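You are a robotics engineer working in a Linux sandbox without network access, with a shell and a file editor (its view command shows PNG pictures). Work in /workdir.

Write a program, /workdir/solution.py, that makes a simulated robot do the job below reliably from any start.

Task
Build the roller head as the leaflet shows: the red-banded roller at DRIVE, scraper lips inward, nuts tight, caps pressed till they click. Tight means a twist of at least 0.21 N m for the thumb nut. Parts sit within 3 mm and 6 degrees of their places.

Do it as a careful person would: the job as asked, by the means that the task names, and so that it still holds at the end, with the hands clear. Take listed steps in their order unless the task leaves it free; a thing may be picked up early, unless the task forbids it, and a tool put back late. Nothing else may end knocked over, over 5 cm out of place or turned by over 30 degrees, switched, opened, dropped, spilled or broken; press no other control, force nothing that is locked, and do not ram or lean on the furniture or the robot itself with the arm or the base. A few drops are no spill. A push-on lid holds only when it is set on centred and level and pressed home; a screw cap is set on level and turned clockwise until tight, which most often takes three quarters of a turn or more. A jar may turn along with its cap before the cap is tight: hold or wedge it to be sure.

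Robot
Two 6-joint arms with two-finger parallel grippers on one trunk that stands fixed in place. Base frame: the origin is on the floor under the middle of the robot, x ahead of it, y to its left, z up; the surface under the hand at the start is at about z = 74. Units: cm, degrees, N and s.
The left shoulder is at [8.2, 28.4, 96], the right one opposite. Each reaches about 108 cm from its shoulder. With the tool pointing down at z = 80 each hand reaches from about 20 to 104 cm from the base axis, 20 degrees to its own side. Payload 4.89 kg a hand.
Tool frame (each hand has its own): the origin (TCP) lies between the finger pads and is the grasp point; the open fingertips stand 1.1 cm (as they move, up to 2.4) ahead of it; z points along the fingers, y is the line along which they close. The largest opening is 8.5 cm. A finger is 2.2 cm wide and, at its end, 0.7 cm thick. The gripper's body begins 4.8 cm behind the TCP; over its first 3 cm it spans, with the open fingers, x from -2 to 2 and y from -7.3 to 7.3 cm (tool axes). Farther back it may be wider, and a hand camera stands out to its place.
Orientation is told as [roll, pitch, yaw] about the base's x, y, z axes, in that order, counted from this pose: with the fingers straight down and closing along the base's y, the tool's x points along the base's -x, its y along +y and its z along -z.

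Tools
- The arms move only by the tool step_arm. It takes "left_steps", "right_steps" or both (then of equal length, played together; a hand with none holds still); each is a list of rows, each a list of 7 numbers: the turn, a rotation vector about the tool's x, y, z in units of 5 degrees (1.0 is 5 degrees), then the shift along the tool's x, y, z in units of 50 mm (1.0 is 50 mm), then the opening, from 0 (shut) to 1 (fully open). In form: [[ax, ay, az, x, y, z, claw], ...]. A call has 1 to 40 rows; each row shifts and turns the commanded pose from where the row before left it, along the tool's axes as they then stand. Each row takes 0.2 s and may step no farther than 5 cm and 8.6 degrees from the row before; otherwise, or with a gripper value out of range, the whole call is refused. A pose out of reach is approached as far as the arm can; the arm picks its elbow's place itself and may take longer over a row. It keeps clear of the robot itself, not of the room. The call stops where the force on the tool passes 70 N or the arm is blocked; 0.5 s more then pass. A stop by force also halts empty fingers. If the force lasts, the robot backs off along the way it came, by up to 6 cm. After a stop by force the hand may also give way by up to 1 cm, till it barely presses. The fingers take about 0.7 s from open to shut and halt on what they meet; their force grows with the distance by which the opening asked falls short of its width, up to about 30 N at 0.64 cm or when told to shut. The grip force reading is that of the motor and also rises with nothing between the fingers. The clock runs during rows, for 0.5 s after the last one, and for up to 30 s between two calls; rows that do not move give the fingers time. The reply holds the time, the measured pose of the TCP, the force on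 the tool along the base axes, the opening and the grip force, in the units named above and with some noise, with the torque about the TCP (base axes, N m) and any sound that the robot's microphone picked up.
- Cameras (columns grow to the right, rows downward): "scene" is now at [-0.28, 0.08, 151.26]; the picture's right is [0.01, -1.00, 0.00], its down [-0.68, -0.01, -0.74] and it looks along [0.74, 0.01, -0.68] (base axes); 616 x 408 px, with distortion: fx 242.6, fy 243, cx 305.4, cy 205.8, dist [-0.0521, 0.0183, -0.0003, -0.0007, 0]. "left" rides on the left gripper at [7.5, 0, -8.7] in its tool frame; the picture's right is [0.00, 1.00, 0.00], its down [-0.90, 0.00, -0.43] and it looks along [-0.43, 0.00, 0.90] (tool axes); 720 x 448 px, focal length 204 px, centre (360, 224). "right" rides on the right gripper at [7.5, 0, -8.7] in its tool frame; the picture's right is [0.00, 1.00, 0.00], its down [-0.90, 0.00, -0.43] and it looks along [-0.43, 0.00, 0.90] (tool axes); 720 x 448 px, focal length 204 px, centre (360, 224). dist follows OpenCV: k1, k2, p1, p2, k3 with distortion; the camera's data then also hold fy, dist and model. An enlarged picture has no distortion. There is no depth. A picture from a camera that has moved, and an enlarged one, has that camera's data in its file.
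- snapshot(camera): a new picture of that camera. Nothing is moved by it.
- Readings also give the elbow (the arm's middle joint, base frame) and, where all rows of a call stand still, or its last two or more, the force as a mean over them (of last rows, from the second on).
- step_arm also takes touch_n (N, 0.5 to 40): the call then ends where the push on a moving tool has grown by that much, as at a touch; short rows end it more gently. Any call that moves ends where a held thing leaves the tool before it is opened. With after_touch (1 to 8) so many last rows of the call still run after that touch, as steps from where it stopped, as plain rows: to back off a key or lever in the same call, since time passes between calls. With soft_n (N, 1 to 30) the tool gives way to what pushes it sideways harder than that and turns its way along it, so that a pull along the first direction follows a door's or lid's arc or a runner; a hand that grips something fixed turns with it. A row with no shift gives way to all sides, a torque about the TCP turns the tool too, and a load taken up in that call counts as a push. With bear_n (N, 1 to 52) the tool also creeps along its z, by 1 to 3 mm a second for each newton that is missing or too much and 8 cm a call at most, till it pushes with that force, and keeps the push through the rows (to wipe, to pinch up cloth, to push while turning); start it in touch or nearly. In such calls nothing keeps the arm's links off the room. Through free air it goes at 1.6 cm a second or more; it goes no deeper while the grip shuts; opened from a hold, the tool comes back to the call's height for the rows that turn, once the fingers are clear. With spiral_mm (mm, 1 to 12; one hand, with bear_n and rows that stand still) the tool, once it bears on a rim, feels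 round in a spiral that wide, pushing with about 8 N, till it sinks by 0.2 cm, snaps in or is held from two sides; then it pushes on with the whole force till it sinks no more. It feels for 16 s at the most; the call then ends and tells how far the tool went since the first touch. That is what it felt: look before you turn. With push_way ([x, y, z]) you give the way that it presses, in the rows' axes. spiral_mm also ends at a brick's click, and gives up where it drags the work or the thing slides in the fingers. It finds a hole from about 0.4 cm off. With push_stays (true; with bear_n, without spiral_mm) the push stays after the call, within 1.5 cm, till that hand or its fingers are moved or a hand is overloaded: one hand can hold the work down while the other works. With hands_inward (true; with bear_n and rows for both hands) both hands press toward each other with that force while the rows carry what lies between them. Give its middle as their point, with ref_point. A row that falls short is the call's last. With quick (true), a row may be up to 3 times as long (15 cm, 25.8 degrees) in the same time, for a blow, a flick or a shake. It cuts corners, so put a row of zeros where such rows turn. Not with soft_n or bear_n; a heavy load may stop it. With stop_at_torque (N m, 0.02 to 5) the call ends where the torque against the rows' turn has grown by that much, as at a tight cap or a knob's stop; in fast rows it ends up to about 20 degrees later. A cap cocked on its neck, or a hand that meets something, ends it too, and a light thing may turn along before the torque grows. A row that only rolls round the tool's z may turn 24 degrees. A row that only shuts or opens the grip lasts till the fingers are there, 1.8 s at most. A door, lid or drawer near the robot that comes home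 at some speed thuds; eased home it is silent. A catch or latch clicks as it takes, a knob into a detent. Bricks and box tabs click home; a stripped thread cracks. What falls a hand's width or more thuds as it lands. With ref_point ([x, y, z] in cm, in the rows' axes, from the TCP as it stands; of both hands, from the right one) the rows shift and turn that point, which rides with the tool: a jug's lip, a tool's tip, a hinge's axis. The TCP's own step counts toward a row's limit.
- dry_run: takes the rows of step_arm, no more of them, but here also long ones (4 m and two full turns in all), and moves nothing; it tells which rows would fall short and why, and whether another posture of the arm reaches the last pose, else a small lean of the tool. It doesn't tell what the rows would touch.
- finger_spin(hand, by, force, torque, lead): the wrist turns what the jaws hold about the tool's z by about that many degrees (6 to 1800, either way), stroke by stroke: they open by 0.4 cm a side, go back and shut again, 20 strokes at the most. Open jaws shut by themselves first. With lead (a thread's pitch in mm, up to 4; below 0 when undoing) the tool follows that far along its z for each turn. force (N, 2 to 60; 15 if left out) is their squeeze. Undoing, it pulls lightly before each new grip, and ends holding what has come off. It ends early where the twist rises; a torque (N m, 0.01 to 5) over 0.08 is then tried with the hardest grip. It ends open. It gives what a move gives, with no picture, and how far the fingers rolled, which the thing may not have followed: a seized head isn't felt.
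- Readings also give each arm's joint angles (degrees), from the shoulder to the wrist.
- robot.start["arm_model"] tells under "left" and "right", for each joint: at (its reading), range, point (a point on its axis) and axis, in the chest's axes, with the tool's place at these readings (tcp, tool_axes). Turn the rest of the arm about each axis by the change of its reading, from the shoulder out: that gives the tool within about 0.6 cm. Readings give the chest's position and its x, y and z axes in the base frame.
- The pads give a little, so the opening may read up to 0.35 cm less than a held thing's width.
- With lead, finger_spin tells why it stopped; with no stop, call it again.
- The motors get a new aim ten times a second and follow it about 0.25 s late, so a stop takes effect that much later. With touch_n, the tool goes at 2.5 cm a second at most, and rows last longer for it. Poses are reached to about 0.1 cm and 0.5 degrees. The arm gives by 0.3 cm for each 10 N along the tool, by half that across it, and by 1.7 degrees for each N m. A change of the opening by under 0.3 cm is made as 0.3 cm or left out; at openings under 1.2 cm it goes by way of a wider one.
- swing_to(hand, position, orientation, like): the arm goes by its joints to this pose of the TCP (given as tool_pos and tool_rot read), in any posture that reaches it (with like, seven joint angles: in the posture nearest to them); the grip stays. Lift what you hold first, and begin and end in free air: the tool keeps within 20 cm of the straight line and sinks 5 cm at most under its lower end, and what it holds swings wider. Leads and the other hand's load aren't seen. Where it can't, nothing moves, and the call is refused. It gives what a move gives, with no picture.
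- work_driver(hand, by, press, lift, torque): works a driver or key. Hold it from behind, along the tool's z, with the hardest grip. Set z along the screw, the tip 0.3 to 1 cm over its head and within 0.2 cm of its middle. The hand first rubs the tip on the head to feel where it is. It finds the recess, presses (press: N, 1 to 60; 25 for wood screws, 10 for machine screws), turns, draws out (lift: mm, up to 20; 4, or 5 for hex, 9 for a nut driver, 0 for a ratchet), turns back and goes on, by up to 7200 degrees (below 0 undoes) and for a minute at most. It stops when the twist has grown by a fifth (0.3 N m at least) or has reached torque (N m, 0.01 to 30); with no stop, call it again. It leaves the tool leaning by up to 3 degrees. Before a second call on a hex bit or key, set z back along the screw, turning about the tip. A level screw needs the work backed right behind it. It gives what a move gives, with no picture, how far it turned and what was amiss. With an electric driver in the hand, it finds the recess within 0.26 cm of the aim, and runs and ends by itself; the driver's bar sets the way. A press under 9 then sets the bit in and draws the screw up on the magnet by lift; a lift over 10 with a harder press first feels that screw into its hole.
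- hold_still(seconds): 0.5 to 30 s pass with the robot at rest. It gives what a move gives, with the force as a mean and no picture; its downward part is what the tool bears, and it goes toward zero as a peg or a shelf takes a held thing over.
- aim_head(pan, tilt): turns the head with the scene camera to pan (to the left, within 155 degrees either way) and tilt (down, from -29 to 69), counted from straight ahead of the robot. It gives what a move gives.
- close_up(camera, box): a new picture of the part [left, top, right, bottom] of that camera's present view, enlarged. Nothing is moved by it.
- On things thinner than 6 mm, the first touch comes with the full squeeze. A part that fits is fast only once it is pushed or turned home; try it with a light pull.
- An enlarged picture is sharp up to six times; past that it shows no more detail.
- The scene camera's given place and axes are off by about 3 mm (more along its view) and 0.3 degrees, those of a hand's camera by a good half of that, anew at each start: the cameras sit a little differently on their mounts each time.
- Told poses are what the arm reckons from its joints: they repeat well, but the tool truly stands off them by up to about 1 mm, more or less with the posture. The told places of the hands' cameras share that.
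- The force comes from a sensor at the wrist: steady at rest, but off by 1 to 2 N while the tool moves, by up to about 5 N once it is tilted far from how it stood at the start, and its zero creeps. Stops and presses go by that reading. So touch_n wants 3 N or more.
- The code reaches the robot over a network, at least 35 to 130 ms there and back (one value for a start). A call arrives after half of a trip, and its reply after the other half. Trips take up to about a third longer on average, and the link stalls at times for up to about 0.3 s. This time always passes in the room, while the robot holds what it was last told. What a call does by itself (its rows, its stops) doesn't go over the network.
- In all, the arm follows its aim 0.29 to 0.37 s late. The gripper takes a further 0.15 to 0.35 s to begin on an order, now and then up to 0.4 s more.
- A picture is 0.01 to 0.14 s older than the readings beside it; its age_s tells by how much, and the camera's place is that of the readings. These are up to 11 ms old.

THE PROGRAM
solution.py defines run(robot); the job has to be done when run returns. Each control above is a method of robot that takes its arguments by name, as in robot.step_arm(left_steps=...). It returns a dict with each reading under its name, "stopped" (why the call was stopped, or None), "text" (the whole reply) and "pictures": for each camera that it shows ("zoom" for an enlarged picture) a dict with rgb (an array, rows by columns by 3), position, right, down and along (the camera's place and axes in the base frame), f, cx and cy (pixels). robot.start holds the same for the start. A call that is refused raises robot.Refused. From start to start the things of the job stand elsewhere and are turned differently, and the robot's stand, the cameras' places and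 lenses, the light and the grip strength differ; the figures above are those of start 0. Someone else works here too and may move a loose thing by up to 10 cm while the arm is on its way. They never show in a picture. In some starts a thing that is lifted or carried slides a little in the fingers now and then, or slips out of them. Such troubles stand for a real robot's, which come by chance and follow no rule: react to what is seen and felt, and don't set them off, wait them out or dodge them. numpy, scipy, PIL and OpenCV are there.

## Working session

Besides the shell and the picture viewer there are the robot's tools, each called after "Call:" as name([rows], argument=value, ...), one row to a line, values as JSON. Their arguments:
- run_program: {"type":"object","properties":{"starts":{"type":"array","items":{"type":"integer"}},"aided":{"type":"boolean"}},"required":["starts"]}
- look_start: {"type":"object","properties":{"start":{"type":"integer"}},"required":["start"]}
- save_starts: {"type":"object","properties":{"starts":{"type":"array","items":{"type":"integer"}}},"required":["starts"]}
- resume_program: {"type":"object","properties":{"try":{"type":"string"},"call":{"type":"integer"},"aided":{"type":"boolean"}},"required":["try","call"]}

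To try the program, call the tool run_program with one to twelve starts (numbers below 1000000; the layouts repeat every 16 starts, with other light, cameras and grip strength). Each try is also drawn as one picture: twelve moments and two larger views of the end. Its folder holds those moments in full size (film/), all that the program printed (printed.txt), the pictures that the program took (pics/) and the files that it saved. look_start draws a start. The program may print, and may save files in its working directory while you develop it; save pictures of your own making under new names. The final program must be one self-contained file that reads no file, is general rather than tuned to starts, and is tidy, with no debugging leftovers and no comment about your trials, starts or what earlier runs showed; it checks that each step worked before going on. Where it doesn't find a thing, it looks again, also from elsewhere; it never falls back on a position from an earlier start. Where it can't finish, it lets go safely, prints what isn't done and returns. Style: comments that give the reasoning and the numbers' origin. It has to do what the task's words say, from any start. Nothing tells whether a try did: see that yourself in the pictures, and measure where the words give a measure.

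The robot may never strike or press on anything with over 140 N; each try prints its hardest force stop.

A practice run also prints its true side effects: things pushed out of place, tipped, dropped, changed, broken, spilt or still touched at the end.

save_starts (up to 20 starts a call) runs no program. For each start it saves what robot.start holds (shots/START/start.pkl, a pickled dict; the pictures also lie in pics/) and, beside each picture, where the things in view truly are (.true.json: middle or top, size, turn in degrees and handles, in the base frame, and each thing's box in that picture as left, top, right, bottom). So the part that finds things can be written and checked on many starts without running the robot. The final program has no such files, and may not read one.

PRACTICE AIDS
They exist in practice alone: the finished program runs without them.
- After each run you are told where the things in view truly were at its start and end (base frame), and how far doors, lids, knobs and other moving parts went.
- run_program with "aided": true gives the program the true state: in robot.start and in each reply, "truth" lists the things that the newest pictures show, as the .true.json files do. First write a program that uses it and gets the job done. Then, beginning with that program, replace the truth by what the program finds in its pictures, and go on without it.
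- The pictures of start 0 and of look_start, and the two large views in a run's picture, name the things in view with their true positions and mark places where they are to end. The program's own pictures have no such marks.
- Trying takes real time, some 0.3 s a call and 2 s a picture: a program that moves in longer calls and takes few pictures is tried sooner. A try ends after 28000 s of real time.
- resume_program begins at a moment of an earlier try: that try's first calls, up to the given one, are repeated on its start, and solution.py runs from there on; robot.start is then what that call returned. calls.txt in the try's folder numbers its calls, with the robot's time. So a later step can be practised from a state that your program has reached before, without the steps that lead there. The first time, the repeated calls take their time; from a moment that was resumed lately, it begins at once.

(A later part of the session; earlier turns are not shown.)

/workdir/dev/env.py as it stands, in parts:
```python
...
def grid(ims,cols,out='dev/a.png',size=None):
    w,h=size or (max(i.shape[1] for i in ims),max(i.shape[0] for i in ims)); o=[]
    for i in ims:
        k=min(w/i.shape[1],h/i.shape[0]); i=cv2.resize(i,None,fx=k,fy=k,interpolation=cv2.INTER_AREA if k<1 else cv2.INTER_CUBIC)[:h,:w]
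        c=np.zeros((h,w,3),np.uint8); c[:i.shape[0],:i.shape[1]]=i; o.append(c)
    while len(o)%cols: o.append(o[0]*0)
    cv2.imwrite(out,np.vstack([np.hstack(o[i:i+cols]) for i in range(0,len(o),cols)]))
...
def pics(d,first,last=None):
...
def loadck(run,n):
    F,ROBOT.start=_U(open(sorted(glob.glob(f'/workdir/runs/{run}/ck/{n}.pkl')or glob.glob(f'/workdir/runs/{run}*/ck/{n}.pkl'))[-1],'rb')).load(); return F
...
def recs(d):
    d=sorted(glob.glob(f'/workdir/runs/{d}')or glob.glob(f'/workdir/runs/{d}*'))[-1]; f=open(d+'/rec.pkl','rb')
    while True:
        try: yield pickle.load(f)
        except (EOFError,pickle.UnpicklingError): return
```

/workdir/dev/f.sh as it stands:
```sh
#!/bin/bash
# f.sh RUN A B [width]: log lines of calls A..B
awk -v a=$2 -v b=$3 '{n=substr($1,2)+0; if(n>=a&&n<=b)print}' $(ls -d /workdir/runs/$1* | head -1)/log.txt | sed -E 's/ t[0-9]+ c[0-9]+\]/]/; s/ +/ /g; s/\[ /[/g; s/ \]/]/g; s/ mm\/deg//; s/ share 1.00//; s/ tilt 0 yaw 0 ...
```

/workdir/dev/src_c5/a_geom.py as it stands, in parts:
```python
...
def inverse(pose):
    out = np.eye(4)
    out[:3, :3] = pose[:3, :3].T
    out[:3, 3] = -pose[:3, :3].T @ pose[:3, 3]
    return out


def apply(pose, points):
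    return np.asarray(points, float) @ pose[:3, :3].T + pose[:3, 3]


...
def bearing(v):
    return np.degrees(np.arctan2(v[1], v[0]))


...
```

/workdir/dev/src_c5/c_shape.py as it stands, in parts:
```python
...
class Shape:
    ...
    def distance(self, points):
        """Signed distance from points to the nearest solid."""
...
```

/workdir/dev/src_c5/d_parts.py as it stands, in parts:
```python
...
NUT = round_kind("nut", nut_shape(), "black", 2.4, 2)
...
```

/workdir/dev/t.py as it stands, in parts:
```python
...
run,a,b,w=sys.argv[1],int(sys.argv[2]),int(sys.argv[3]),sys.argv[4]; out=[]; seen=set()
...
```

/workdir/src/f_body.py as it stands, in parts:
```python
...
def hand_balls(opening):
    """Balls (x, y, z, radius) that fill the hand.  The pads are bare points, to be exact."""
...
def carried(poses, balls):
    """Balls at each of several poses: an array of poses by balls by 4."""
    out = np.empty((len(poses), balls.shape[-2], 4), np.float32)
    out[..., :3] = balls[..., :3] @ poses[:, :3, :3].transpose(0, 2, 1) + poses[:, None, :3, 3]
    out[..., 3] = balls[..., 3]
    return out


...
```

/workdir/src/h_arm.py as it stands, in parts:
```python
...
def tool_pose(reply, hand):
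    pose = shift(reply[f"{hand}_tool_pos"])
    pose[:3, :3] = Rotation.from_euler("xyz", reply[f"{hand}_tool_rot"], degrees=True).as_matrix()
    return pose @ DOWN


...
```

```bash
cd /workdir; export OPENBLAS_NUM_THREADS=1; dev/f.sh 020_start10 322 440 120 | grep -v -e review -e settle -e CHECK -e '\] *$' -e 'measure [df]' -e '] frame' -e ' at \[' | head -48; dev/f.sh 020_start10 783 1100 120 | grep -e MOVE -e STROKES -e ' tight' -e ' seat' -e lowered -e 'review nut' | head -20
```

```text
[329] gripped 3.76 3.76 [-0.72 -1.93 0.87] 40.1
[342] lowered [0.3 -0.01 -2.33 0.17 -0.09 0.03] [0.2 -2.69 1.3] [-0.3 0.09 -0.14] False
[345] seat scraper at the DRIVE end [0.21 -0.48 95.76] False
[355] seat scraper at the DRIVE end [-0.03 -0.18 95.53] False
[355] TROUBLE the scraper at the DRIVE end did not go home 
[365] MOVE scraper right scraper at the DRIVE end 5.5 lean 20
[374] gripped 2.01 2.0 [0.29 -1.08 -0.79] 39.7
[387] lowered [0.1 -0.45 -0.39 0.12 -0.22 -0.16] [1.41 -1.02 4.06] [0.08 -0.15 -0.01] False
[390] seat scraper at the DRIVE end [0.11 -0.44 91.51] False
[401] seat scraper at the DRIVE end [0.11 -0.14 94.88] False
[401] TROUBLE the scraper at the DRIVE end did not go home 
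[411] MOVE scraper right scraper at the DRIVE end 5.5 lean 20
[419] gripped 2.01 2.0 [0.09 -1.23 -1.3] 39.2
[432] lowered [0.43 -0.04 -0.64 0.13 -0.16 -0.1] [0.35 -0.16 4.2] [0.1 -0.13 0.01] False
[435] TROUBLE the scraper at the DRIVE end is not in its place 
[810] review nut [85.65 -13.45 74.93] tilt 0 yaw -0 score 0.68 share 0.99 colour 0.90 worth 8.3 moved [-0.09 -0.09 0.02]
[811] MOVE nut right nut at the DRIVE end 2.6 lean 20
[815] review nut [85.75 -13.5 74.99] tilt 0 yaw -0 score 0.73 colour 0.81 worth 9.8 moved [0.1 -0.05 0.06]
[833] lowered [-0.87 -1.37 0.23 -0.15 -0.06 -0.13] [-0.08 -2.19 0.54] [0.02 -0.03 -0.02] False
[837] seat nut at the DRIVE end [-1.23 -0.28 8.96] False
[838] STROKES right 19.999999999999993 0.059999999999999984 [72 0]
[956] tight [np.float64(0.05579089895082713), np.float64(0.05871604383557259), np.float64(0.07113019251525826)] 0.800053
[956] TROUBLE the nut at the DRIVE end is not tight 
[967] STROKES right 19.999999999999993 0.059999999999999984 [72 0]
[1086] tight [np.float64(0.049000877406594284), np.float64(0.04973942244160654), np.float64(0.057785374743983264)] 0.683
[1086] TROUBLE the nut at the DRIVE end is not tight 
[1097] STROKES right 19.999999999999993 0.059999999999999984 [72 0]
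```

```bash
cd /workdir; export OPENBLAS_NUM_THREADS=1; dev/f.sh 020_start10 345 345 120 | awk 'NR<3||NR>17' | head -8; dev/f.sh 020_start10 838 960 150 | grep -e stroke -e twists -e STOP | head -14; dev/f.sh 020_start10 1000 1700 100 | grep -e ' tight' | cut -c1-20,60-; python - <<'E'
exec(open('dev/env.py').read())
grid(pics('020_start10',[345,841,1696,1693,1695,1700,1709,1722]),3,'dev/a.png',(600,375))
E
python dev/t.py 020_start10 1668 1900 'red' | head -20
```

```text
[345] measure scraper score 0.40 share 0.26 [-1.03 0.59 1.26 -0.78 -1.72 0.64]
[345] measure scraper score 0.46 share 0.24 [-1.56 1.85 -2.87 2.38 -4.16 5.81]
[345] measure scraper score 0.60 share 0.81 [-0.21 -0.05 1.59 -0.5 -0.33 1.37]
[345] measure scraper score 0.73 share 0.86 [0.21 -0.48 5.76 -0. 0.14 1.27]
[345] seat scraper at the DRIVE end [0.21 -0.48 95.76] False
[845] STOP stopped in row 10 (right hand): the torque grew by the amount asked; the commanded pose is now the measured one
[848] stroke True 72 force [-0.28 0.87 0.] high 0.92
[866] twists [0.03 -0.03 0.04 0.03 0.02 -0.01 0.04 0.04 0.04 0.06 0.05 0.03 0.05]
[868] stroke False 26 force [-0.55 0.11 0.02] high 0.88
[874] STOP stopped in row 10 (right hand): the torque grew by the amount asked; the commanded pose is now the measured one
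[877] stroke True 72 force [-0.5 0.73 0.01] high 0.89
[895] twists [-0.02 -0.02 -0.03 -0.02 -0.02 0. -0.02 0.02 -0.03 0. -0.02 -0.03 -0.01]
[897] stroke False 26 force [-0.92 -0.2 -0.21] high 0.85
[903] STOP stopped in row 10 (right hand): the torque grew by the amount asked; the commanded pose is now the measured one
[906] stroke True 72 force [-0.46 0.8 0.01] high 0.86
[924] twists [0.01 0.06 0.03 0.05 0.04 0.05 0.03 0.02 0.03 0.05 0.04 0.07 0.03]
[926] stroke False 26 force [-0.51 0.26 -0.01] high 0.83
[932] STOP stopped in row 10 (right hand): the torque grew by the amount asked; the commanded pose is now the measured one
[935] stroke True 72 force [-0.05 0.06 0.08] high 0.83
[1086] tight [np.flo0.04973942244160654), np.float64(0.057785
[1086] TROUBLE the n
[1215] tight [np.flo0.054315760112798955), np.float64(0.05524
[1215] TROUBLE the n
[1345] tight [np.flo0.06283208253961342), np.float64(0.075279
[1345] TROUBLE the n
[1474] tight [np.flo0.04040009853222141), np.float64(0.058721
[1474] TROUBLE the n
[1562] tight [np.flo.3293925133966197), np.float64(0.38038297
1668 FORCED DROP cap from [77.4 -19.0 88.6] frame [-15.1 -4.99 14.5]
1670 TROUBLE the cap slipped out of the fingers 
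1692 cap [81.7 -15.6 74.8] tilt 98 yaw -10 s0.65 share 0.74 c0.53 w3.4
1695 review cap [81.9 -15.7 74.6] tilt 0 yaw 0 s0.78 c0.99 w5.0
1696 DRAG cap right [81.9 -15.7 78.0] [0.28 0.32 -0.91] [-0. -5. 0.]
1710 review cap [80.7 -17.7 76.9] tilt 97 yaw 98 s0.45 c0.60 w0.7
1710 cap [81.9 -16.9 74.7] tilt 1 yaw 0 s0.86 share 0.51 c0.94 w3.9
1710 TROUBLE can't multiply sequence by non-int of type 'numpy.bool' Traceback (most recent call last):
1719 cap [82.0 -16.9 74.6] tilt 0 yaw -0 s0.75 c0.53 w6.2
1722 review cap [82. -16.8 74.6 ] tilt 2 yaw -0 s0.83 c0.97 w6.9
1723 DRAG cap right [82.2 -16.5 77.9] [0.17 0.19 -0.97] [-2.5 -4.33 0. ]
1737 review cap [80.5 -18.5 75.7] tilt 84 yaw -94 s0.37 c0.00 w0.1
1737 TROUBLE can't multiply sequence by non-int of type 'numpy.bool' Traceback (most recent call last):
1746 cap [81. -17.0 75.4] tilt 0 yaw 0 s0.74 c0.54 w6.0 cap [81. -17.0 75.4] tilt 0 yaw 0 s0.74 c0.54 w6.0
1749 review cap [81.8 -17.2 74.6] tilt 2 yaw -0 s0.80 c1.00 w5.2
1750 DRAG cap right [82.2 -16.7 77.9] [0.12 0.13 -0.98] [-2.5 -4.33 0. ]
1762 review cap [80.0 -18.8 75.7 ] tilt 88 yaw -38 s0.17 c0.08 w-2.1
1762 TROUBLE can't multiply sequence by non-int of type 'numpy.bool' Traceback (most recent call last):
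1771 cap [80.8 -17.2 75.4] tilt 0 yaw 0 s0.73 c0.54 w5.7
1774 review cap [81.6 -17.4 74.8] tilt 1 yaw 0 s0.82 c0.96 w6.9
```

View /workdir/dev/a.png

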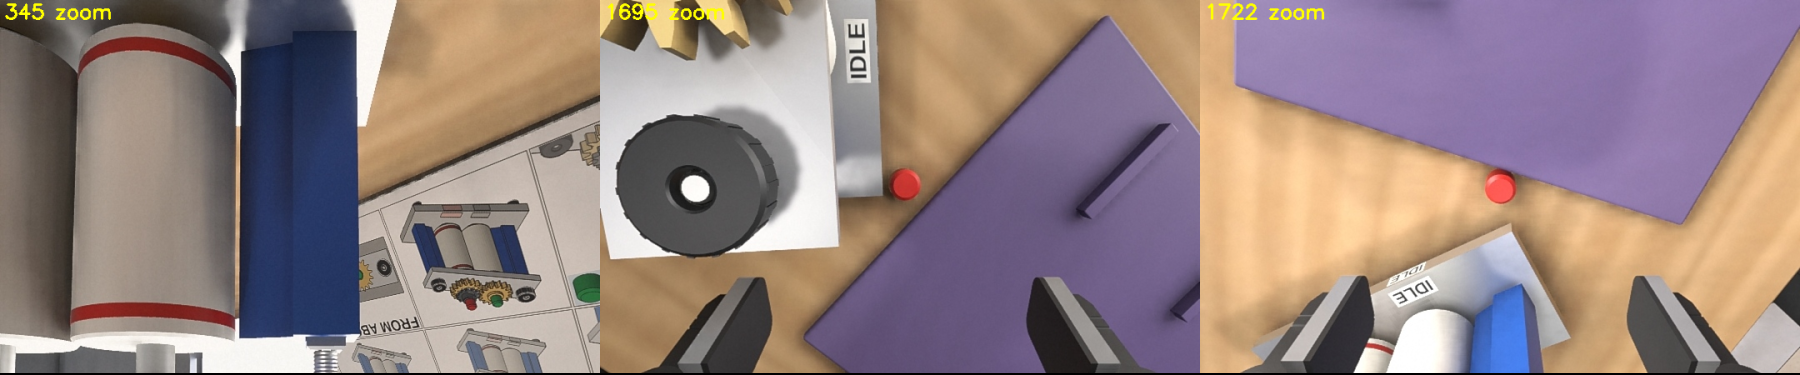

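```bash
cd /workdir; export OPENBLAS_NUM_THREADS=1; python - <<'E'
exec(open('dev/env.py').read())
F=loadck('020_start10',838); arm=F.arms[1]
for name,kw,r,n in recs('020_start10'):
    if n in (843,844,845,846,847,848,873,874,875) and name=='step_arm':
        P=tool_pose(r,'right'); b=carried(P[None],hand_balls(round(r['right_opening'],1)))[0]
        best=[]
        for t in F.bench.standing:
            if t.kind is NUT: continue
            d=t.kind.shape.distance(apply(inverse(t.pose),b[:,:3]))-b[:,3]; i=d.argmin(); best.append((round(d[i],2),t.kind.name,hand_balls(round(r['right_opening'],1))[i].round(1).tolist()))
        print(n,len(kw['right_steps']),r['right_opening'],r['right_contact_force'],r['right_ft_torque'],round(bearing(P[:3,1])),sorted(best)[:2],r['right_joint angles'])
E
```

```text
843 2 3.89 [-0.2, 0.9, -1.3] [-0.03, -0.05, -0.03] 162 [(np.float64(1.17), 'plate', [1.1, 2.7, 2.3, 0.0]), (np.float64(1.27), 'drive roller', [1.3, 2.7, -2.2, 0.6])] [14.1, 64.1, 0.0, 30.4, 105.6, 73.0, -56.1]
844 1 2.81 [1.3, 0.4, -0.9] [-0.02, -0.04, -0.02] 162 [(np.float64(1.05), 'frame', [0.4, -1.4, 2.4, 0.0]), (np.float64(1.08), 'plate', [1.1, 2.2, 2.4, 0.0])] [14.1, 64.1, 0.0, 30.4, 105.6, 73.1, -56.1]
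845 10 2.81 [-2.1, 0.1, -0.2] [0.19, -0.16, 0.08] 90 [(np.float64(1.03), 'frame', [0.4, 1.4, 2.4, 0.0]), (np.float64(1.05), 'drive roller', [0.6, -3.4, -2.5, 0.8])] [20.9, 61.3, 0.0, 37.6, 117.6, 97.1, 19.7]
846 3 2.81 [-1.4, -0.9, -0.7] [0.2, -0.22, 0.06] 90 [(np.float64(1.03), 'frame', [0.4, 1.4, 2.4, 0.0]), (np.float64(1.05), 'plate', [1.1, 2.2, 2.4, 0.0])] [20.9, 61.3, 0.0, 37.7, 117.6, 97.0, 19.5]
847 1 3.89 [-1.1, -1.4, -0.6] [0.24, -0.19, 0.08] 90 [(np.float64(0.75), 'drive roller', [1.3, -2.7, -2.2, 0.6]), (np.float64(1.15), 'plate', [1.1, 2.7, 2.3, 0.0])] [20.8, 61.3, 0.0, 37.7, 117.6, 97.0, 19.5]
848 2 3.89 [-1.2, -1.5, -0.5] [0.25, -0.21, 0.09] 90 [(np.float64(0.75), 'drive roller', [1.3, -2.7, -2.2, 0.6]), (np.float64(1.15), 'plate', [1.1, 2.7, 2.3, 0.0])] [20.9, 61.3, 0.0, 37.7, 117.6, 97.0, 19.5]
873 1 2.71 [0.2, 0.2, -1.1] [0.03, -0.01, -0.02] 162 [(np.float64(0.99), 'frame', [0.4, -1.4, 2.4, 0.0]), (np.float64(1.04), 'plate', [1.1, 2.1, 2.4, 0.0])] [14.2, 64.4, 0.0, 29.7, 105.2, 73.3, -56.0]
874 10 2.71 [-1.0, 0.5, -0.7] [0.23, -0.12, 0.09] 90 [(np.float64(0.99), 'frame', [0.4, 1.4, 2.4, 0.0]), (np.float64(0.99), 'plate', [1.1, 2.1, 2.4, 0.0])] [20.8, 61.4, 0.0, 37.5, 117.6, 96.9, 19.6]
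875 3 2.71 [-0.4, -1.4, -0.5] [0.21, -0.11, 0.07] 90 [(np.float64(0.99), 'frame', [0.4, 1.4, 2.4, 0.0]), (np.float64(0.99), 'plate', [1.1, 2.1, 2.4, 0.0])] [20.8, 61.4, 0.0, 37.5, 117.6, 97.0, 19.4]
```

```bash
cd /workdir; export OPENBLAS_NUM_THREADS=1; N=200 python dev/t.py 020_start15 366 520 bush | grep -v -E 'review \[(75|86)\.' | cut -c1-100 | head -36; python - <<'E'
exec(open('dev/env.py').read())
grid(pics('020_start15',[400,401,408,497])+pics('020_start11',[268,304,308,309]),3,'dev/a.png',(600,375))
E
```

```text
366 TRUE [87.8, 19.2, 75.7] tilt 180 yaw -65
366 TRUE [87.7, 0.6, 76.1] tilt 0 yaw 147
366 TRUE [100.8, -4.7, 75.2] tilt 66 yaw -112
366 TRUE [87.5, -4.7, 76.1] tilt 0 yaw -139
372 MOVE left None 12.4 lean 40
376 review [87.8 19.2 75.4] tilt 180 yaw 0 s0.63 c0.60 w7.1
382 gripped 2.61 2.6 [-1.45 0.85 -1.35] 23.4
383 TRUE [87.8, 19.3, 78.7] tilt 180 yaw -65
385 TRUE [69.7, 39.8, 78.3] tilt 90 yaw -135
389 TRUE [69.7, 39.8, 75.4] tilt 90 yaw -135
390 put down 0.0 [0.14 0.01 0.31 -0.16 0.12 0.17] [1.14 0.74 3.06]
396 review [69.5 40.0 74.9] tilt 89 yaw 136 s0.45 c0.99 w3.5
397 MOVE left None 5.9 lean 39
400 review [69.6 39.9 75.2] tilt 90 yaw -61 s0.70 c0.72 w10.2
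406 gripped 2.54 2.6 [-1.32 0.14 -0.97] 23.9
409 TRUE [70.5, 40.5, 75.2] tilt 66 yaw -147
410 TROUBLE the slipped out of the fingers 
419 review [70.3 40.7 75.3] tilt 87 yaw -170 s0.32 c0.78 w-0.8
435 review [100.9 -4.59 75.0] tilt 66 yaw 1 s0.60 c1.00 w6.8
438 review [100.9 -4.74 75.0] tilt 66 yaw 1 s0.64 c0.98 w8.5
441 review [101.1 -4.54 74.9] tilt 65 yaw 1 s0.59 c0.98 w6.0
444 review [101.0 -4.7 75.0] tilt 65 yaw 1 s0.60 c0.98 w6.2
452 review [100.8 -4.51 75.2] tilt 68 yaw 1 s0.53 c0.90 w2.0
454 review [100.7 -4.73 75.3] tilt 69 yaw 1 s0.59 c0.97 w3.6
458 review [100.3 -4.9 75.5] tilt 63 yaw 1 s0.47 share 0.67 c0.71 w2.0
460 review [101.0 -4.73 74.9] tilt 65 yaw 1 s0.46 c0.98 w3.9
471 [69.7 39.6 76.2] tilt 99 yaw 84 s0.40 c0.89 w1.1
491 review [101.0 -4.57 75.1] tilt 65 yaw 1 s0.58 c0.98 w5.7
498 DRAG right [100.7 -4.95 79.1] [0.36 0.45 -0.82] [-2.5 -4.33 0. ]
513 review [96.5 -7.38 74.9 ] tilt 62 yaw 0 s0.50 share 0.75 c0.00 w1.6
513 TROUBLE can't multiply sequence by non-int of type 'numpy.bool' Traceback (most recent call last
```

View /workdir/dev/a.png

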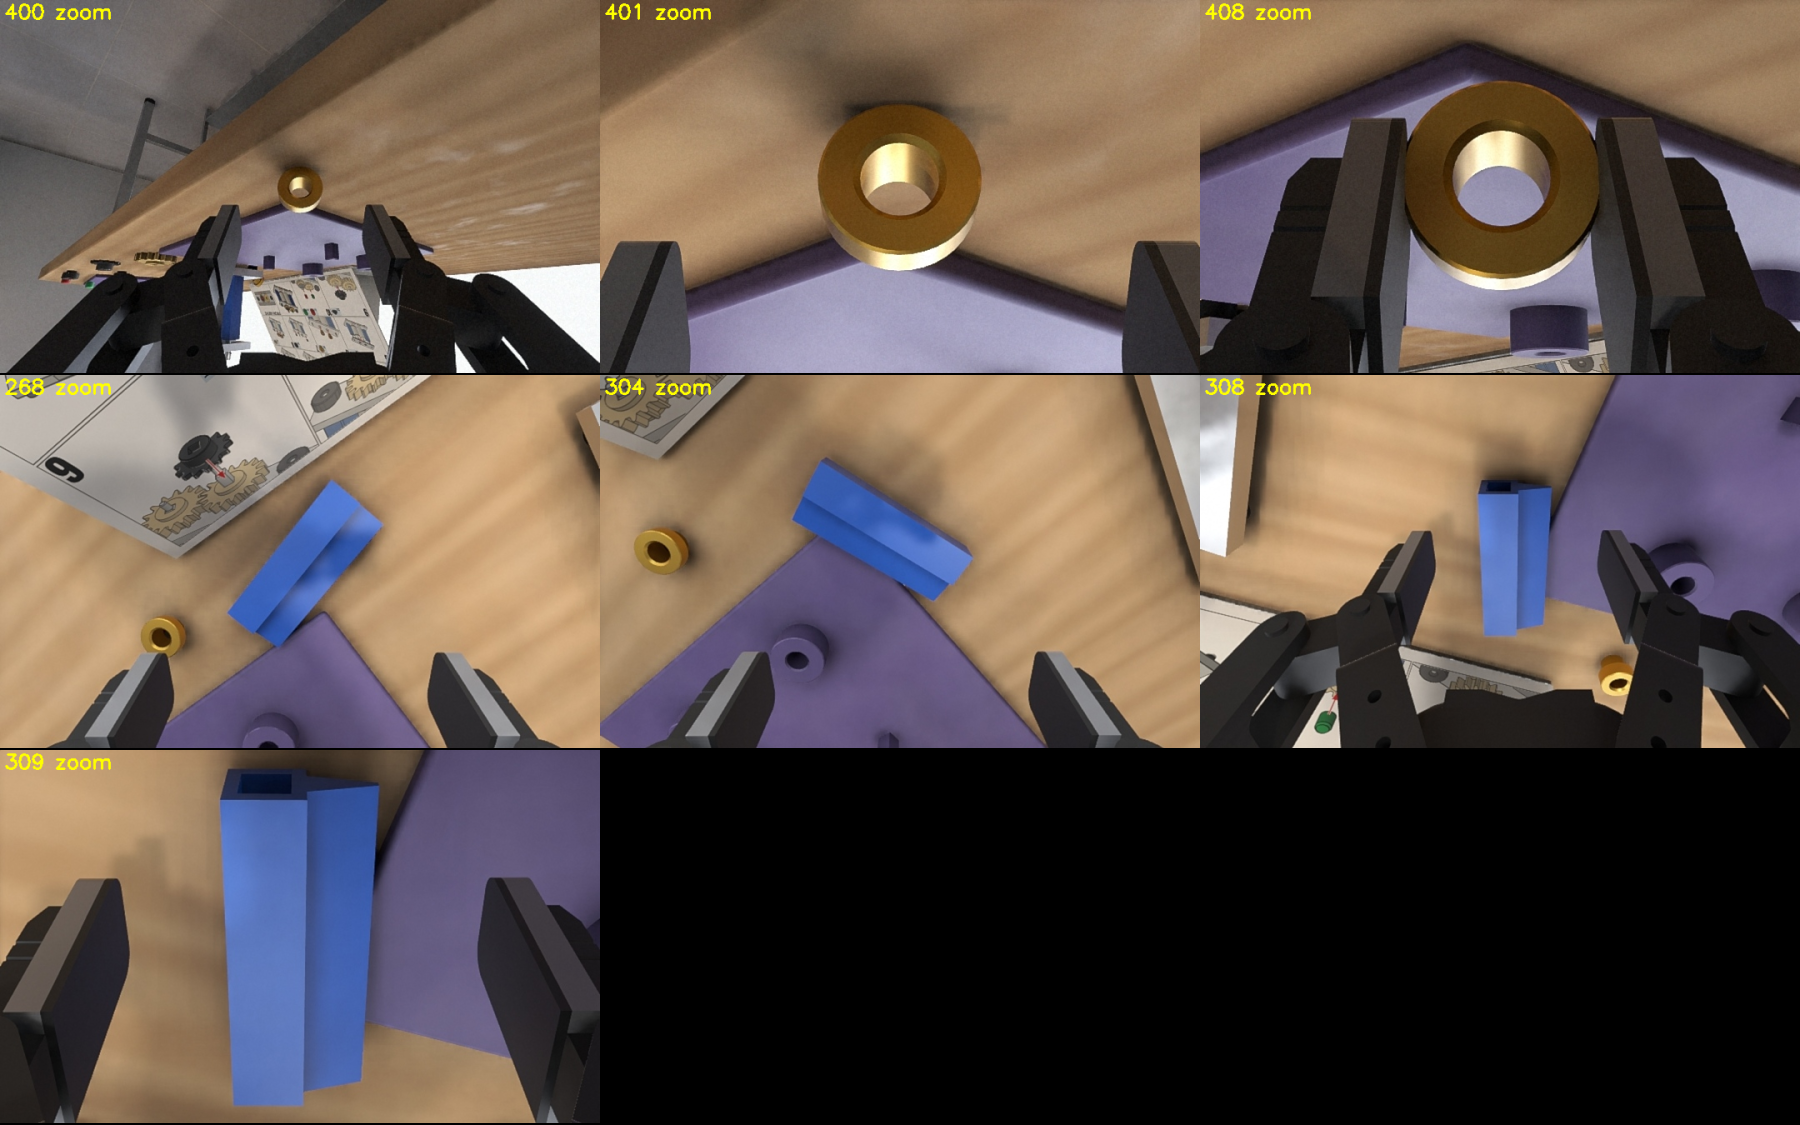

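```bash
cd /workdir; wc -l src/*.py; cat dev/build.sh; cat dev/ed.py
```

```text
   108 src/a_geom.py
    78 src/b_kin.py
   197 src/c_shape.py
   209 src/d_parts.py
   188 src/e_view.py
    80 src/f_body.py
   145 src/g_bench.py
   277 src/h_arm.py
    41 src/i_head.py
   294 src/j_find.py
   201 src/k_eyes.py
   378 src/l_plan.py
    65 src/m_seats.py
   417 src/n_work.py
  2678 total
#!/bin/bash
# build.sh final | build.sh [extra files after src, e.g. experiments]
cd /workdir
if [ "$1" = final ]; then cat src/*.py | grep -v -e '^ *LOG(' -e '# DEV$' > solution.py
else cat src/*.py "$@" dev/rec.py > solution.py; fi
python -m py_compile solution.py && wc -l solution.py
def sub(path,a,b,count=1):
    path='/workdir/src/'+path.removesuffix('.py')+'.py'; s=open(path).read(); assert s.count(a)>=1,(path,a); open(path,'w').write(s.replace(a,b,count))
def btw(path,a,b,new):
    path='/workdir/src/'+path.removesuffix('.py')+'.py'; s=open(path).read(); i=s.index(a); j=s.index(b,i); open(path,'w').write(s[:i]+new+s[j:])
```

```bash
cd /workdir; cat src/a_geom.py src/d_parts.py src/g_bench.py
```

```text
import contextlib
import copy
import functools
import itertools
import re

import cv2
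import numpy as np
from scipy.spatial.transform import Rotation

# ---------------------------------------------------------------------------
# Poses: 4 x 4 matrices in cm, angles in degrees
# ---------------------------------------------------------------------------

X, Y, Z = np.eye(3)
HANDS = ("left", "right")
DOWN = np.diag([-1.0, 1.0, -1.0, 1.0])  # the tool's axes at roll, pitch, yaw 0


def unit(v):
    v = np.asarray(v, float)
    return v / np.maximum(np.linalg.norm(v, axis=-1, keepdims=True), 1e-12)


def shift(*v):
    pose = np.eye(4)
    pose[:3, 3] = v[0] if len(v) == 1 else v
    return pose


def turn(axis, degrees=None):
    """A turn about the origin: axis and angle, or one rotation vector in degrees."""
    vector = np.asarray(axis, float) if degrees is None else unit(axis) * degrees
    pose = np.eye(4)
    pose[:3, :3] = cv2.Rodrigues(np.radians(vector))[0]
    return pose


def turn_about(point, axis, degrees=None):
    return shift(point) @ turn(axis, degrees) @ shift(-np.asarray(point))


def turn_onto(a, b):
    """The shortest turn that takes direction a to direction b."""
    a, b = unit(a), unit(b)
    axis = np.cross(a, b)
    if np.linalg.norm(axis) < 1e-9:
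        axis = np.cross(a, X if abs(a[0]) < 0.9 else Y)
    return turn(axis, angle_between(a, b))


def inverse(pose):
    out = np.eye(4)
    out[:3, :3] = pose[:3, :3].T
    out[:3, 3] = -pose[:3, :3].T @ pose[:3, 3]
    return out


def apply(pose, points):
    return np.asarray(points, float) @ pose[:3, :3].T + pose[:3, 3]


def placed(pose, position):
    out = pose.copy()
    out[:3, 3] = position
    return out


def turn_vector(pose):
    return np.degrees(Rotation.from_matrix(pose[:3, :3]).as_rotvec())


def angle_between(a, b):
    return np.degrees(np.arccos(np.clip(unit(a) @ unit(b), -1, 1)))


def bearing(v):
    return np.degrees(np.arctan2(v[1], v[0]))


def wrap(angle, period=360.0):
    return (angle + period / 2) % period - period / 2


def gap(a, b):
    """Distance and angle between two poses."""
    return np.linalg.norm(a[:3, 3] - b[:3, 3]), np.linalg.norm(turn_vector(inverse(a) @ b))


def between(a, b, step=4.5, swing=8.0):
    """Evenly spaced poses after a, up to and with b."""
    distance, angle = gap(a, b)
    count = int(max(1, np.ceil(distance / step - 1e-6), np.ceil(angle / swing - 1e-6)))
    vector = turn_vector(inverse(a) @ b)
    return [placed(a @ turn(vector * k), a[:3, 3] + k * (b[:3, 3] - a[:3, 3]))
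            for k in np.arange(1, count + 1) / count]


def filled(way):
    """The poses of a way, with more between them, at most 1.5 cm apart."""
    return np.array([way[0]] + [pose for pair in zip(way, way[1:]) for pose in between(*pair, 1.5)])


def circle(count):
    angles = 2 * np.pi * np.arange(count) / count
    return np.stack([np.cos(angles), np.sin(angles), 0 * angles], 1)


# ---------------------------------------------------------------------------
# The kit.  Sizes were measured by fitting these models to close-up pictures.
# Every part's z points up as built, from its underside.  The frame's x points toward DRIVE.
# ---------------------------------------------------------------------------

AXLE, POST = 2.6, 8.0  # distance of the roller axes and of the posts from the frame's middle
BASE_TOP, SHOULDER, STUD_TOP = 2.2, 12.1, 14.6
PLATE_TOP = SHOULDER + 1.0
ROLLER_FOOT = BASE_TOP + 0.8 - 1.6  # the barrel rests on the bush's flange
SQUARE_FOOT = 12.6  # on a roller, where the square for the gears begins
TOOTH = 360 / 16
PITCH = 0.125  # of the M8 studs
MAT_TOP = 0.8


def toothed(count, flank):
    """The outline of a wheel whose tooth has these (radius, half width) pairs."""
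    half = [(np.sqrt(radius ** 2 - width ** 2), width, 0) for radius, width in flank]
    tooth = [(x, -y, 0) for x, y, _ in half] + half[::-1]
    return np.concatenate([apply(turn(Z, 360 * i / count), tooth)[:, :2] for i in range(count)])


def frame_shape():
    shape = Shape(0.15)
    shape.prism(rectangle(20, 9), 1.0, BASE_TOP)
    shape.solids.append(Prism(rectangle(19, 8), 0, 1.0))
    for end in (1, -1):
        shape.ring(0.97, BASE_TOP, 1, end * AXLE)
        shape.prism(rectangle(1.2, 1.2, end * POST), BASE_TOP, SHOULDER)
        shape.drum(0.38, SHOULDER, STUD_TOP, end * POST, bevel=(None, 0.1))
    return shape


def bush_shape():
    shape = Shape(0.07)
    shape.drum(0.9, 0, 1.0, bevel=(0.1, None))
    shape.drum(1.3, 1.0, 1.8, bevel=(0, 0.04))
    shape.ring(0.75, 1.8, 1)
    shape.bore(0.62, 1.67, 1, 1.8)
    shape.bore(0.62, 0.12, -1, 0)
    return shape


def roller_shape(square_top, banded):
    shape = Shape(0.1)
    shape.drum(0.6, 0, 1.6, bevel=(0.1, None))
    shape.drum(2.5, 1.6, 10.6, bevel=(0.1, 0.1))
    shape.drum(0.6, 10.6, SQUARE_FOOT, bevel=(None, 0.09))
    shape.prism(rectangle(0.83, 0.83), SQUARE_FOOT, square_top)
    shape.drum(0.3, square_top, square_top + 1, bevel=(None, 0.07))
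    for z in (2.1, 2.5, 9.7, 10.1) if banded else ():
        shape.ring(2.5, z, 0)
    return shape


def scraper_shape():
    """The lip points along x; the two ends are alike."""
    shape = Shape(0.12)
    body, lip = rectangle(2, 2), np.array([[1, -0.5], [2.76, -0.09], [2.76, 0.09], [1, 0.5]])
    shape.prism(np.concatenate([body[:4], lip]), 0, 9.6, solid=False)
    shape.solids += [Prism(body, 0, 9.6), Prism(lip, 0, 9.6)]
    shape.loop(rectangle(1.25, 1.25), 0, -1)
    shape.loop(rectangle(1.25, 1.25), 9.6, 1)
    return shape


def plate_shape():
    shape = Shape(0.12)
    shape.prism(rectangle(19.4, 5.4), 0, 1.0)
    for end, (z, facing) in itertools.product((1, -1), ((0, -1), (1.0, 1))):
        shape.ring(0.99, z, facing, end * AXLE)
        shape.ring(0.52, z, facing, end * POST)
    return shape


def nut_shape():
    shape = Shape(0.07)
    shape.drum(0.85, 0, 0.4, bevel=(0, None))
    shape.drum(1.4, 0.4, 1.6, bevel=(0.1, 0.1))
    shape.ring(0.46, 1.6, 1)
    shape.ring(0.46, 0, -1)
    return shape


def wheel_shape(outline, thickness, hub, bevel):
    """A gear or the sprocket: a toothed disc, a hub on top and a square bore."""
    shape = Shape(0.08)
    shape.loop(outline, thickness, 1)
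    shape.loop(outline, 0, -1)
    radii = np.linalg.norm(outline, axis=1)
    shape.solids.append(Drum(radii.min(), 0, thickness))
    shape.bulk.append(Drum(radii.max(), 0, thickness))
    shape.drum(hub, thickness, 1.4, bevel=(None, bevel))
    shape.loop(rectangle(0.86, 0.86), 1.4, 1)
    shape.loop(rectangle(0.86, 0.86), 0, -1)
    return shape


def cap_shape():
    shape = Shape(0.06)
    shape.drum(0.9, 0, 1.4, bevel=(0, 0.2))
    shape.ring(0.44, 0, -1)
    shape.bore(0.32, 0.12, -1, 0)
    return shape


def mat_shape(for_rollers):
    """Either mat, x pointing away from the robot, with the holders that stand up from it."""
    shape = Shape(0.3)
    shape.loop(rectangle(26.1, 25.2), MAT_TOP - 0.1, 1)  # its edges are rounded
    shape.solids.append(Prism(rectangle(26.1, 25.2), 0, MAT_TOP))
    for end in (1, -1):
        if for_rollers:
            shape.drum(1.64, MAT_TOP, 2.6, 8.35, 5.2 * end, bevel=(None, 0))
            shape.prism(rectangle(1.07, 1.07, -1.55, 1.3 + 5.4 * end), MAT_TOP, 2.8)
        else:
            shape.prism(rectangle(7.4, 0.7, 8.1, 5.2 * end), MAT_TOP, MAT_TOP + 1.0)
    return shape


def leaflet_shape():
    """An A3 sheet.  x runs up it, from the middle of the part that shows against the table."""
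    shape = Shape(0.4)
    shape.loop(rectangle(29.7, 42, 7), 0, 1)
    shape.solids.append(Prism(rectangle(29.7, 42, 7), -0.4, 0))
    return shape


def spins(span, step):
    return [turn(Z, angle) for angle in np.arange(np.ceil(span / step - 1e-6)) * step]


def lying(*rolls):
    """On its side, pointing any way, after each of these turns about its own axis."""
    return [spin @ turn(Y, 90) @ turn(Z, roll) for spin in spins(360, 12) for roll in rolls]


def over(height):
    """The turn that stands a thing of this height on its head, in the same place."""
    return turn_about(Z * height / 2, X, 180)


class Kind:
    """A sort of thing.

    colour, blob   its tint, and the width (cm) of the patch that it makes in a picture
    count          how many there are
    rests          the orientations in which it can lie on a level top
    twins          moves after which it looks nearly the same, to be told apart by small edges
    same           moves after which it is the same
    """

    def __init__(self, name, shape, colour, blob, count, rests, twins=(), same=(np.eye(4),)):
        self.name, self.shape, self.colour, self.blob, self.count = name, shape, colour, blob, count
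        self.rests, self.twins, self.same = rests, list(twins), np.array(same)
        self.hull, self.skin = shape.corners(), shape.skin()
        low, high = self.hull.min(0), self.hull.max(0)
        grid = np.stack(np.meshgrid(*np.linspace(low, high, 23)[1::2].T), -1).reshape(-1, 3)
        inside = grid[shape.distance(grid) < 0]
        self.middle = Z * inside[:, 2].mean()
        self.core = inside[np.linspace(0, len(inside) - 1, 37).astype(int)]
        self.radius = np.linalg.norm(self.hull - self.middle, axis=1).max()


def either_way(rests):
    return rests + [rest @ turn(X, 180) for rest in rests]


def round_kind(name, shape, colour, blob, count):
    return Kind(name, shape, colour, blob, count, either_way([np.eye(4)]) + lying(0)[::2],
                [over(shape.corners()[:, 2].max())], spins(360, 15))


def roller_kind(name, square_top, banded):
    return Kind(name, roller_shape(square_top, banded), "white", 5, 1, [np.eye(4)] + lying(0),
                spins(90, 10)[1:] + [over(12.2)], spins(360, 15))


def wheel_kind(name, teeth, flank, sizes, colour, count):
    pitch = 360 / teeth
    return Kind(name, wheel_shape(toothed(teeth, flank), *sizes), colour, 4, count,
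                either_way(spins(pitch, pitch / 4)), spins(90 if teeth == 16 else 360, pitch)[1:],
                spins(360, 90))


ASKEW = [turn(Z, angle) for angle in range(-30, 31, 6)]  # mats and leaflet face the robot
ROLLER_MAT = Kind("roller mat", mat_shape(True), "purple", 20, 1, ASKEW)
PLATE_MAT = Kind("plate mat", mat_shape(False), "purple", 20, 1, ASKEW)
LEAFLET = Kind("leaflet", leaflet_shape(), "white", 25, 1, [spin @ turn(Y, -60) for spin in ASKEW])
FRAME = Kind("frame", frame_shape(), "white", 9, 1, spins(180, 10))
PLATE = Kind("plate", plate_shape(), "white", 5, 1, spins(180, 8),
             same=[spin @ flip for spin in spins(360, 180) for flip in (np.eye(4), over(1.0))])
DRIVE = roller_kind("drive roller", 15.4, True)
IDLE = roller_kind("idle roller", 14.0, False)
SCRAPER = Kind("scraper", scraper_shape(), "blue", 3, 2, spins(360, 20) + lying(90, 180),
               spins(360, 90)[1:], [np.eye(4), over(9.6)])
GEAR = wheel_kind("gear", 16, [(2.2, 0.27), (2.6, 0.2), (2.9, 0.095)], (1.0, 1.3, 0), "cream", 2)
SPROCKET = wheel_kind("sprocket", 13, [(1.75, 0.31), (2.2, 0.09)], (0.4, 1.2, 0.06), "grey", 1)
BUSH = round_kind("bush", bush_shape(), "bronze", 2.2, 4)
NUT = round_kind("nut", nut_shape(), "black", 2.4, 2)
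RED_CAP = round_kind("red cap", cap_shape(), "red", 1.6, 1)
GREEN_CAP = round_kind("green cap", cap_shape(), "green", 1.6, 1)
ROLLERS = (DRIVE, IDLE)
CAPS = (RED_CAP, GREEN_CAP)
MATS = (ROLLER_MAT, PLATE_MAT)
FIXTURES = (*MATS, LEAFLET)
PARTS = (PLATE, DRIVE, IDLE, SCRAPER, GEAR, SPROCKET, BUSH, NUT, RED_CAP, GREEN_CAP)  # large first


# ---------------------------------------------------------------------------
# What stands where
# ---------------------------------------------------------------------------

TABLE = 74.0  # the task's figure; the hand cameras refine it
AMPLE = 4.0  # gaps wider than this are not told apart
SURE = 0.6  # shadows and reflections never bear out this share of a part's edges


class Trouble(Exception):
    """Something did not work; it may be tried again."""

    weight = 1  # how much of a step's patience it uses up


class Dropped(Trouble):
    """A part has slipped out of the fingers."""


class Missing(Trouble):
    """A thing was looked for everywhere in vain."""

    weight = 7


class Thing:
    def __init__(self, kind, pose, inspected=False, score=1.0):
        self.kind, self.pose, self.score = kind, pose, score
        self.inspected = inspected  # seen from near by a hand camera since it last moved
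        self.built = self.held = False

    @property
    def loose(self):
        return self.kind in PARTS and not self.built and not self.held

    @property
    def doubtful(self):
        return self.loose and self.score < SURE

    @property
    def margin(self):
        """The berth that it is given: its place may be off, and what is tall topples at a touch."""
        if self.built or self.kind is FRAME:
            return 0.0
        tall = self.loose and np.ptp(self.hull()[:, 2]) > 8
        return (0.1 if self.inspected or self.kind in FIXTURES else 0.5) + 0.6 * tall

    @property
    def middle(self):
        return apply(self.pose, self.kind.middle)

    @property
    def tilt(self):
        return angle_between(self.pose[:3, 2], Z)

    def hull(self):
        return apply(self.pose, self.kind.hull)

    def gaps(self, balls):
        """For each row of balls, the least distance to this thing."""
        hull = self.hull()
        near = np.ones(balls.shape[:-1], bool)
        for axis, (low, high) in enumerate(zip(hull.min(0), hull.max(0))):
            near &= abs(balls[..., axis] - (low + high) / 2) - balls[..., 3] < (high - low) / 2 + AMPLE
        gaps = np.full(near.shape, AMPLE, np.float32)
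        if near.any():
            close = balls[near]
            gaps[near] = self.kind.shape.distance(apply(inverse(self.pose), close[:, :3])) - close[:, 3]
        return np.minimum(gaps.min(-1), AMPLE)


class Bench:
    """The table with the frame, the parts, and the fixtures that must only be kept clear of."""

    def __init__(self):
        self.height = TABLE
        self.outline = None  # the table top's corners
        self.things = []
        self.phantoms = []  # doubtful things that a second look did not bear out

    def all(self, *kinds):
        return [thing for thing in self.things if thing.kind in kinds]

    @property
    def frame(self):
        if not self.all(FRAME):
            raise Trouble("the frame is not to be seen")
        return self.all(FRAME)[0]

    @property
    def standing(self):
        """The frame and all that is built on it."""
        return [self.frame] + [thing for thing in self.things if thing.built]

    def assembly(self):
        """All that stands as one thing, since the parts soon hide most of the frame."""
        kind, back = copy.copy(FRAME), inverse(self.frame.pose)
        kind.shape = Group([(thing.kind.shape, back @ thing.pose) for thing in self.standing])
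        return Thing(kind, self.frame.pose)

    def strays(self):
        """Loose parts that lie on the frame or lean on it."""
        base, back = FRAME.shape.solids[0], inverse(self.frame.pose)
        return [thing for thing in self.things if thing.loose and not thing.doubtful
                and base.side_distance(apply(back @ thing.pose, thing.kind.core)[:, :2]).min() < 0]

    def strike(self, thing):
        if thing in self.things:
            self.things.remove(thing)
            if thing.doubtful:
                self.phantoms.append(thing)

    def inside(self, point):
        """How far a point lies inside the table's edge."""
        return cv2.pointPolygonTest(self.outline, (float(point[0]), float(point[1])), True)

    def floor(self, kind, point):
        """The height on which a thing of this kind would rest at a point."""
        for mat in self.all(*MATS) if kind not in FIXTURES else ():
            if abs(apply(inverse(mat.pose), point)[:2]).max() < 12.8:
                return self.height + MAT_TOP + (kind is PLATE and mat.kind is PLATE_MAT)  # on its rails
        return self.height

    def ledges(self):
        """The built things on which a dropped part may come to lie, the upper first."""
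        return [plate for plate in self.all(PLATE) if plate.built] + self.all(FRAME)

    def gaps(self, balls, without=()):
        """Gaps between rows of balls and the table, then each thing near them."""
        gaps = [np.minimum((balls[..., 2] - balls[..., 3]).min(-1) - self.height, AMPLE)]
        flat = balls.reshape(-1, 4)
        low, high = (flat[:, :3] - flat[:, 3:]).min(0), (flat[:, :3] + flat[:, 3:]).max(0)
        for thing in self.things:
            hull = thing.hull()
            if thing not in without and (hull.min(0) < high + AMPLE).all() and (hull.max(0) > low - AMPLE).all():
                gaps.append(thing.gaps(balls) - thing.margin)
        return np.array(gaps)

    def move_frame(self, pose):
        """Takes a better pose for the frame; all that is built goes along."""
        change = pose @ inverse(self.frame.pose)
        for thing in self.standing:
            thing.pose = change @ thing.pose
```

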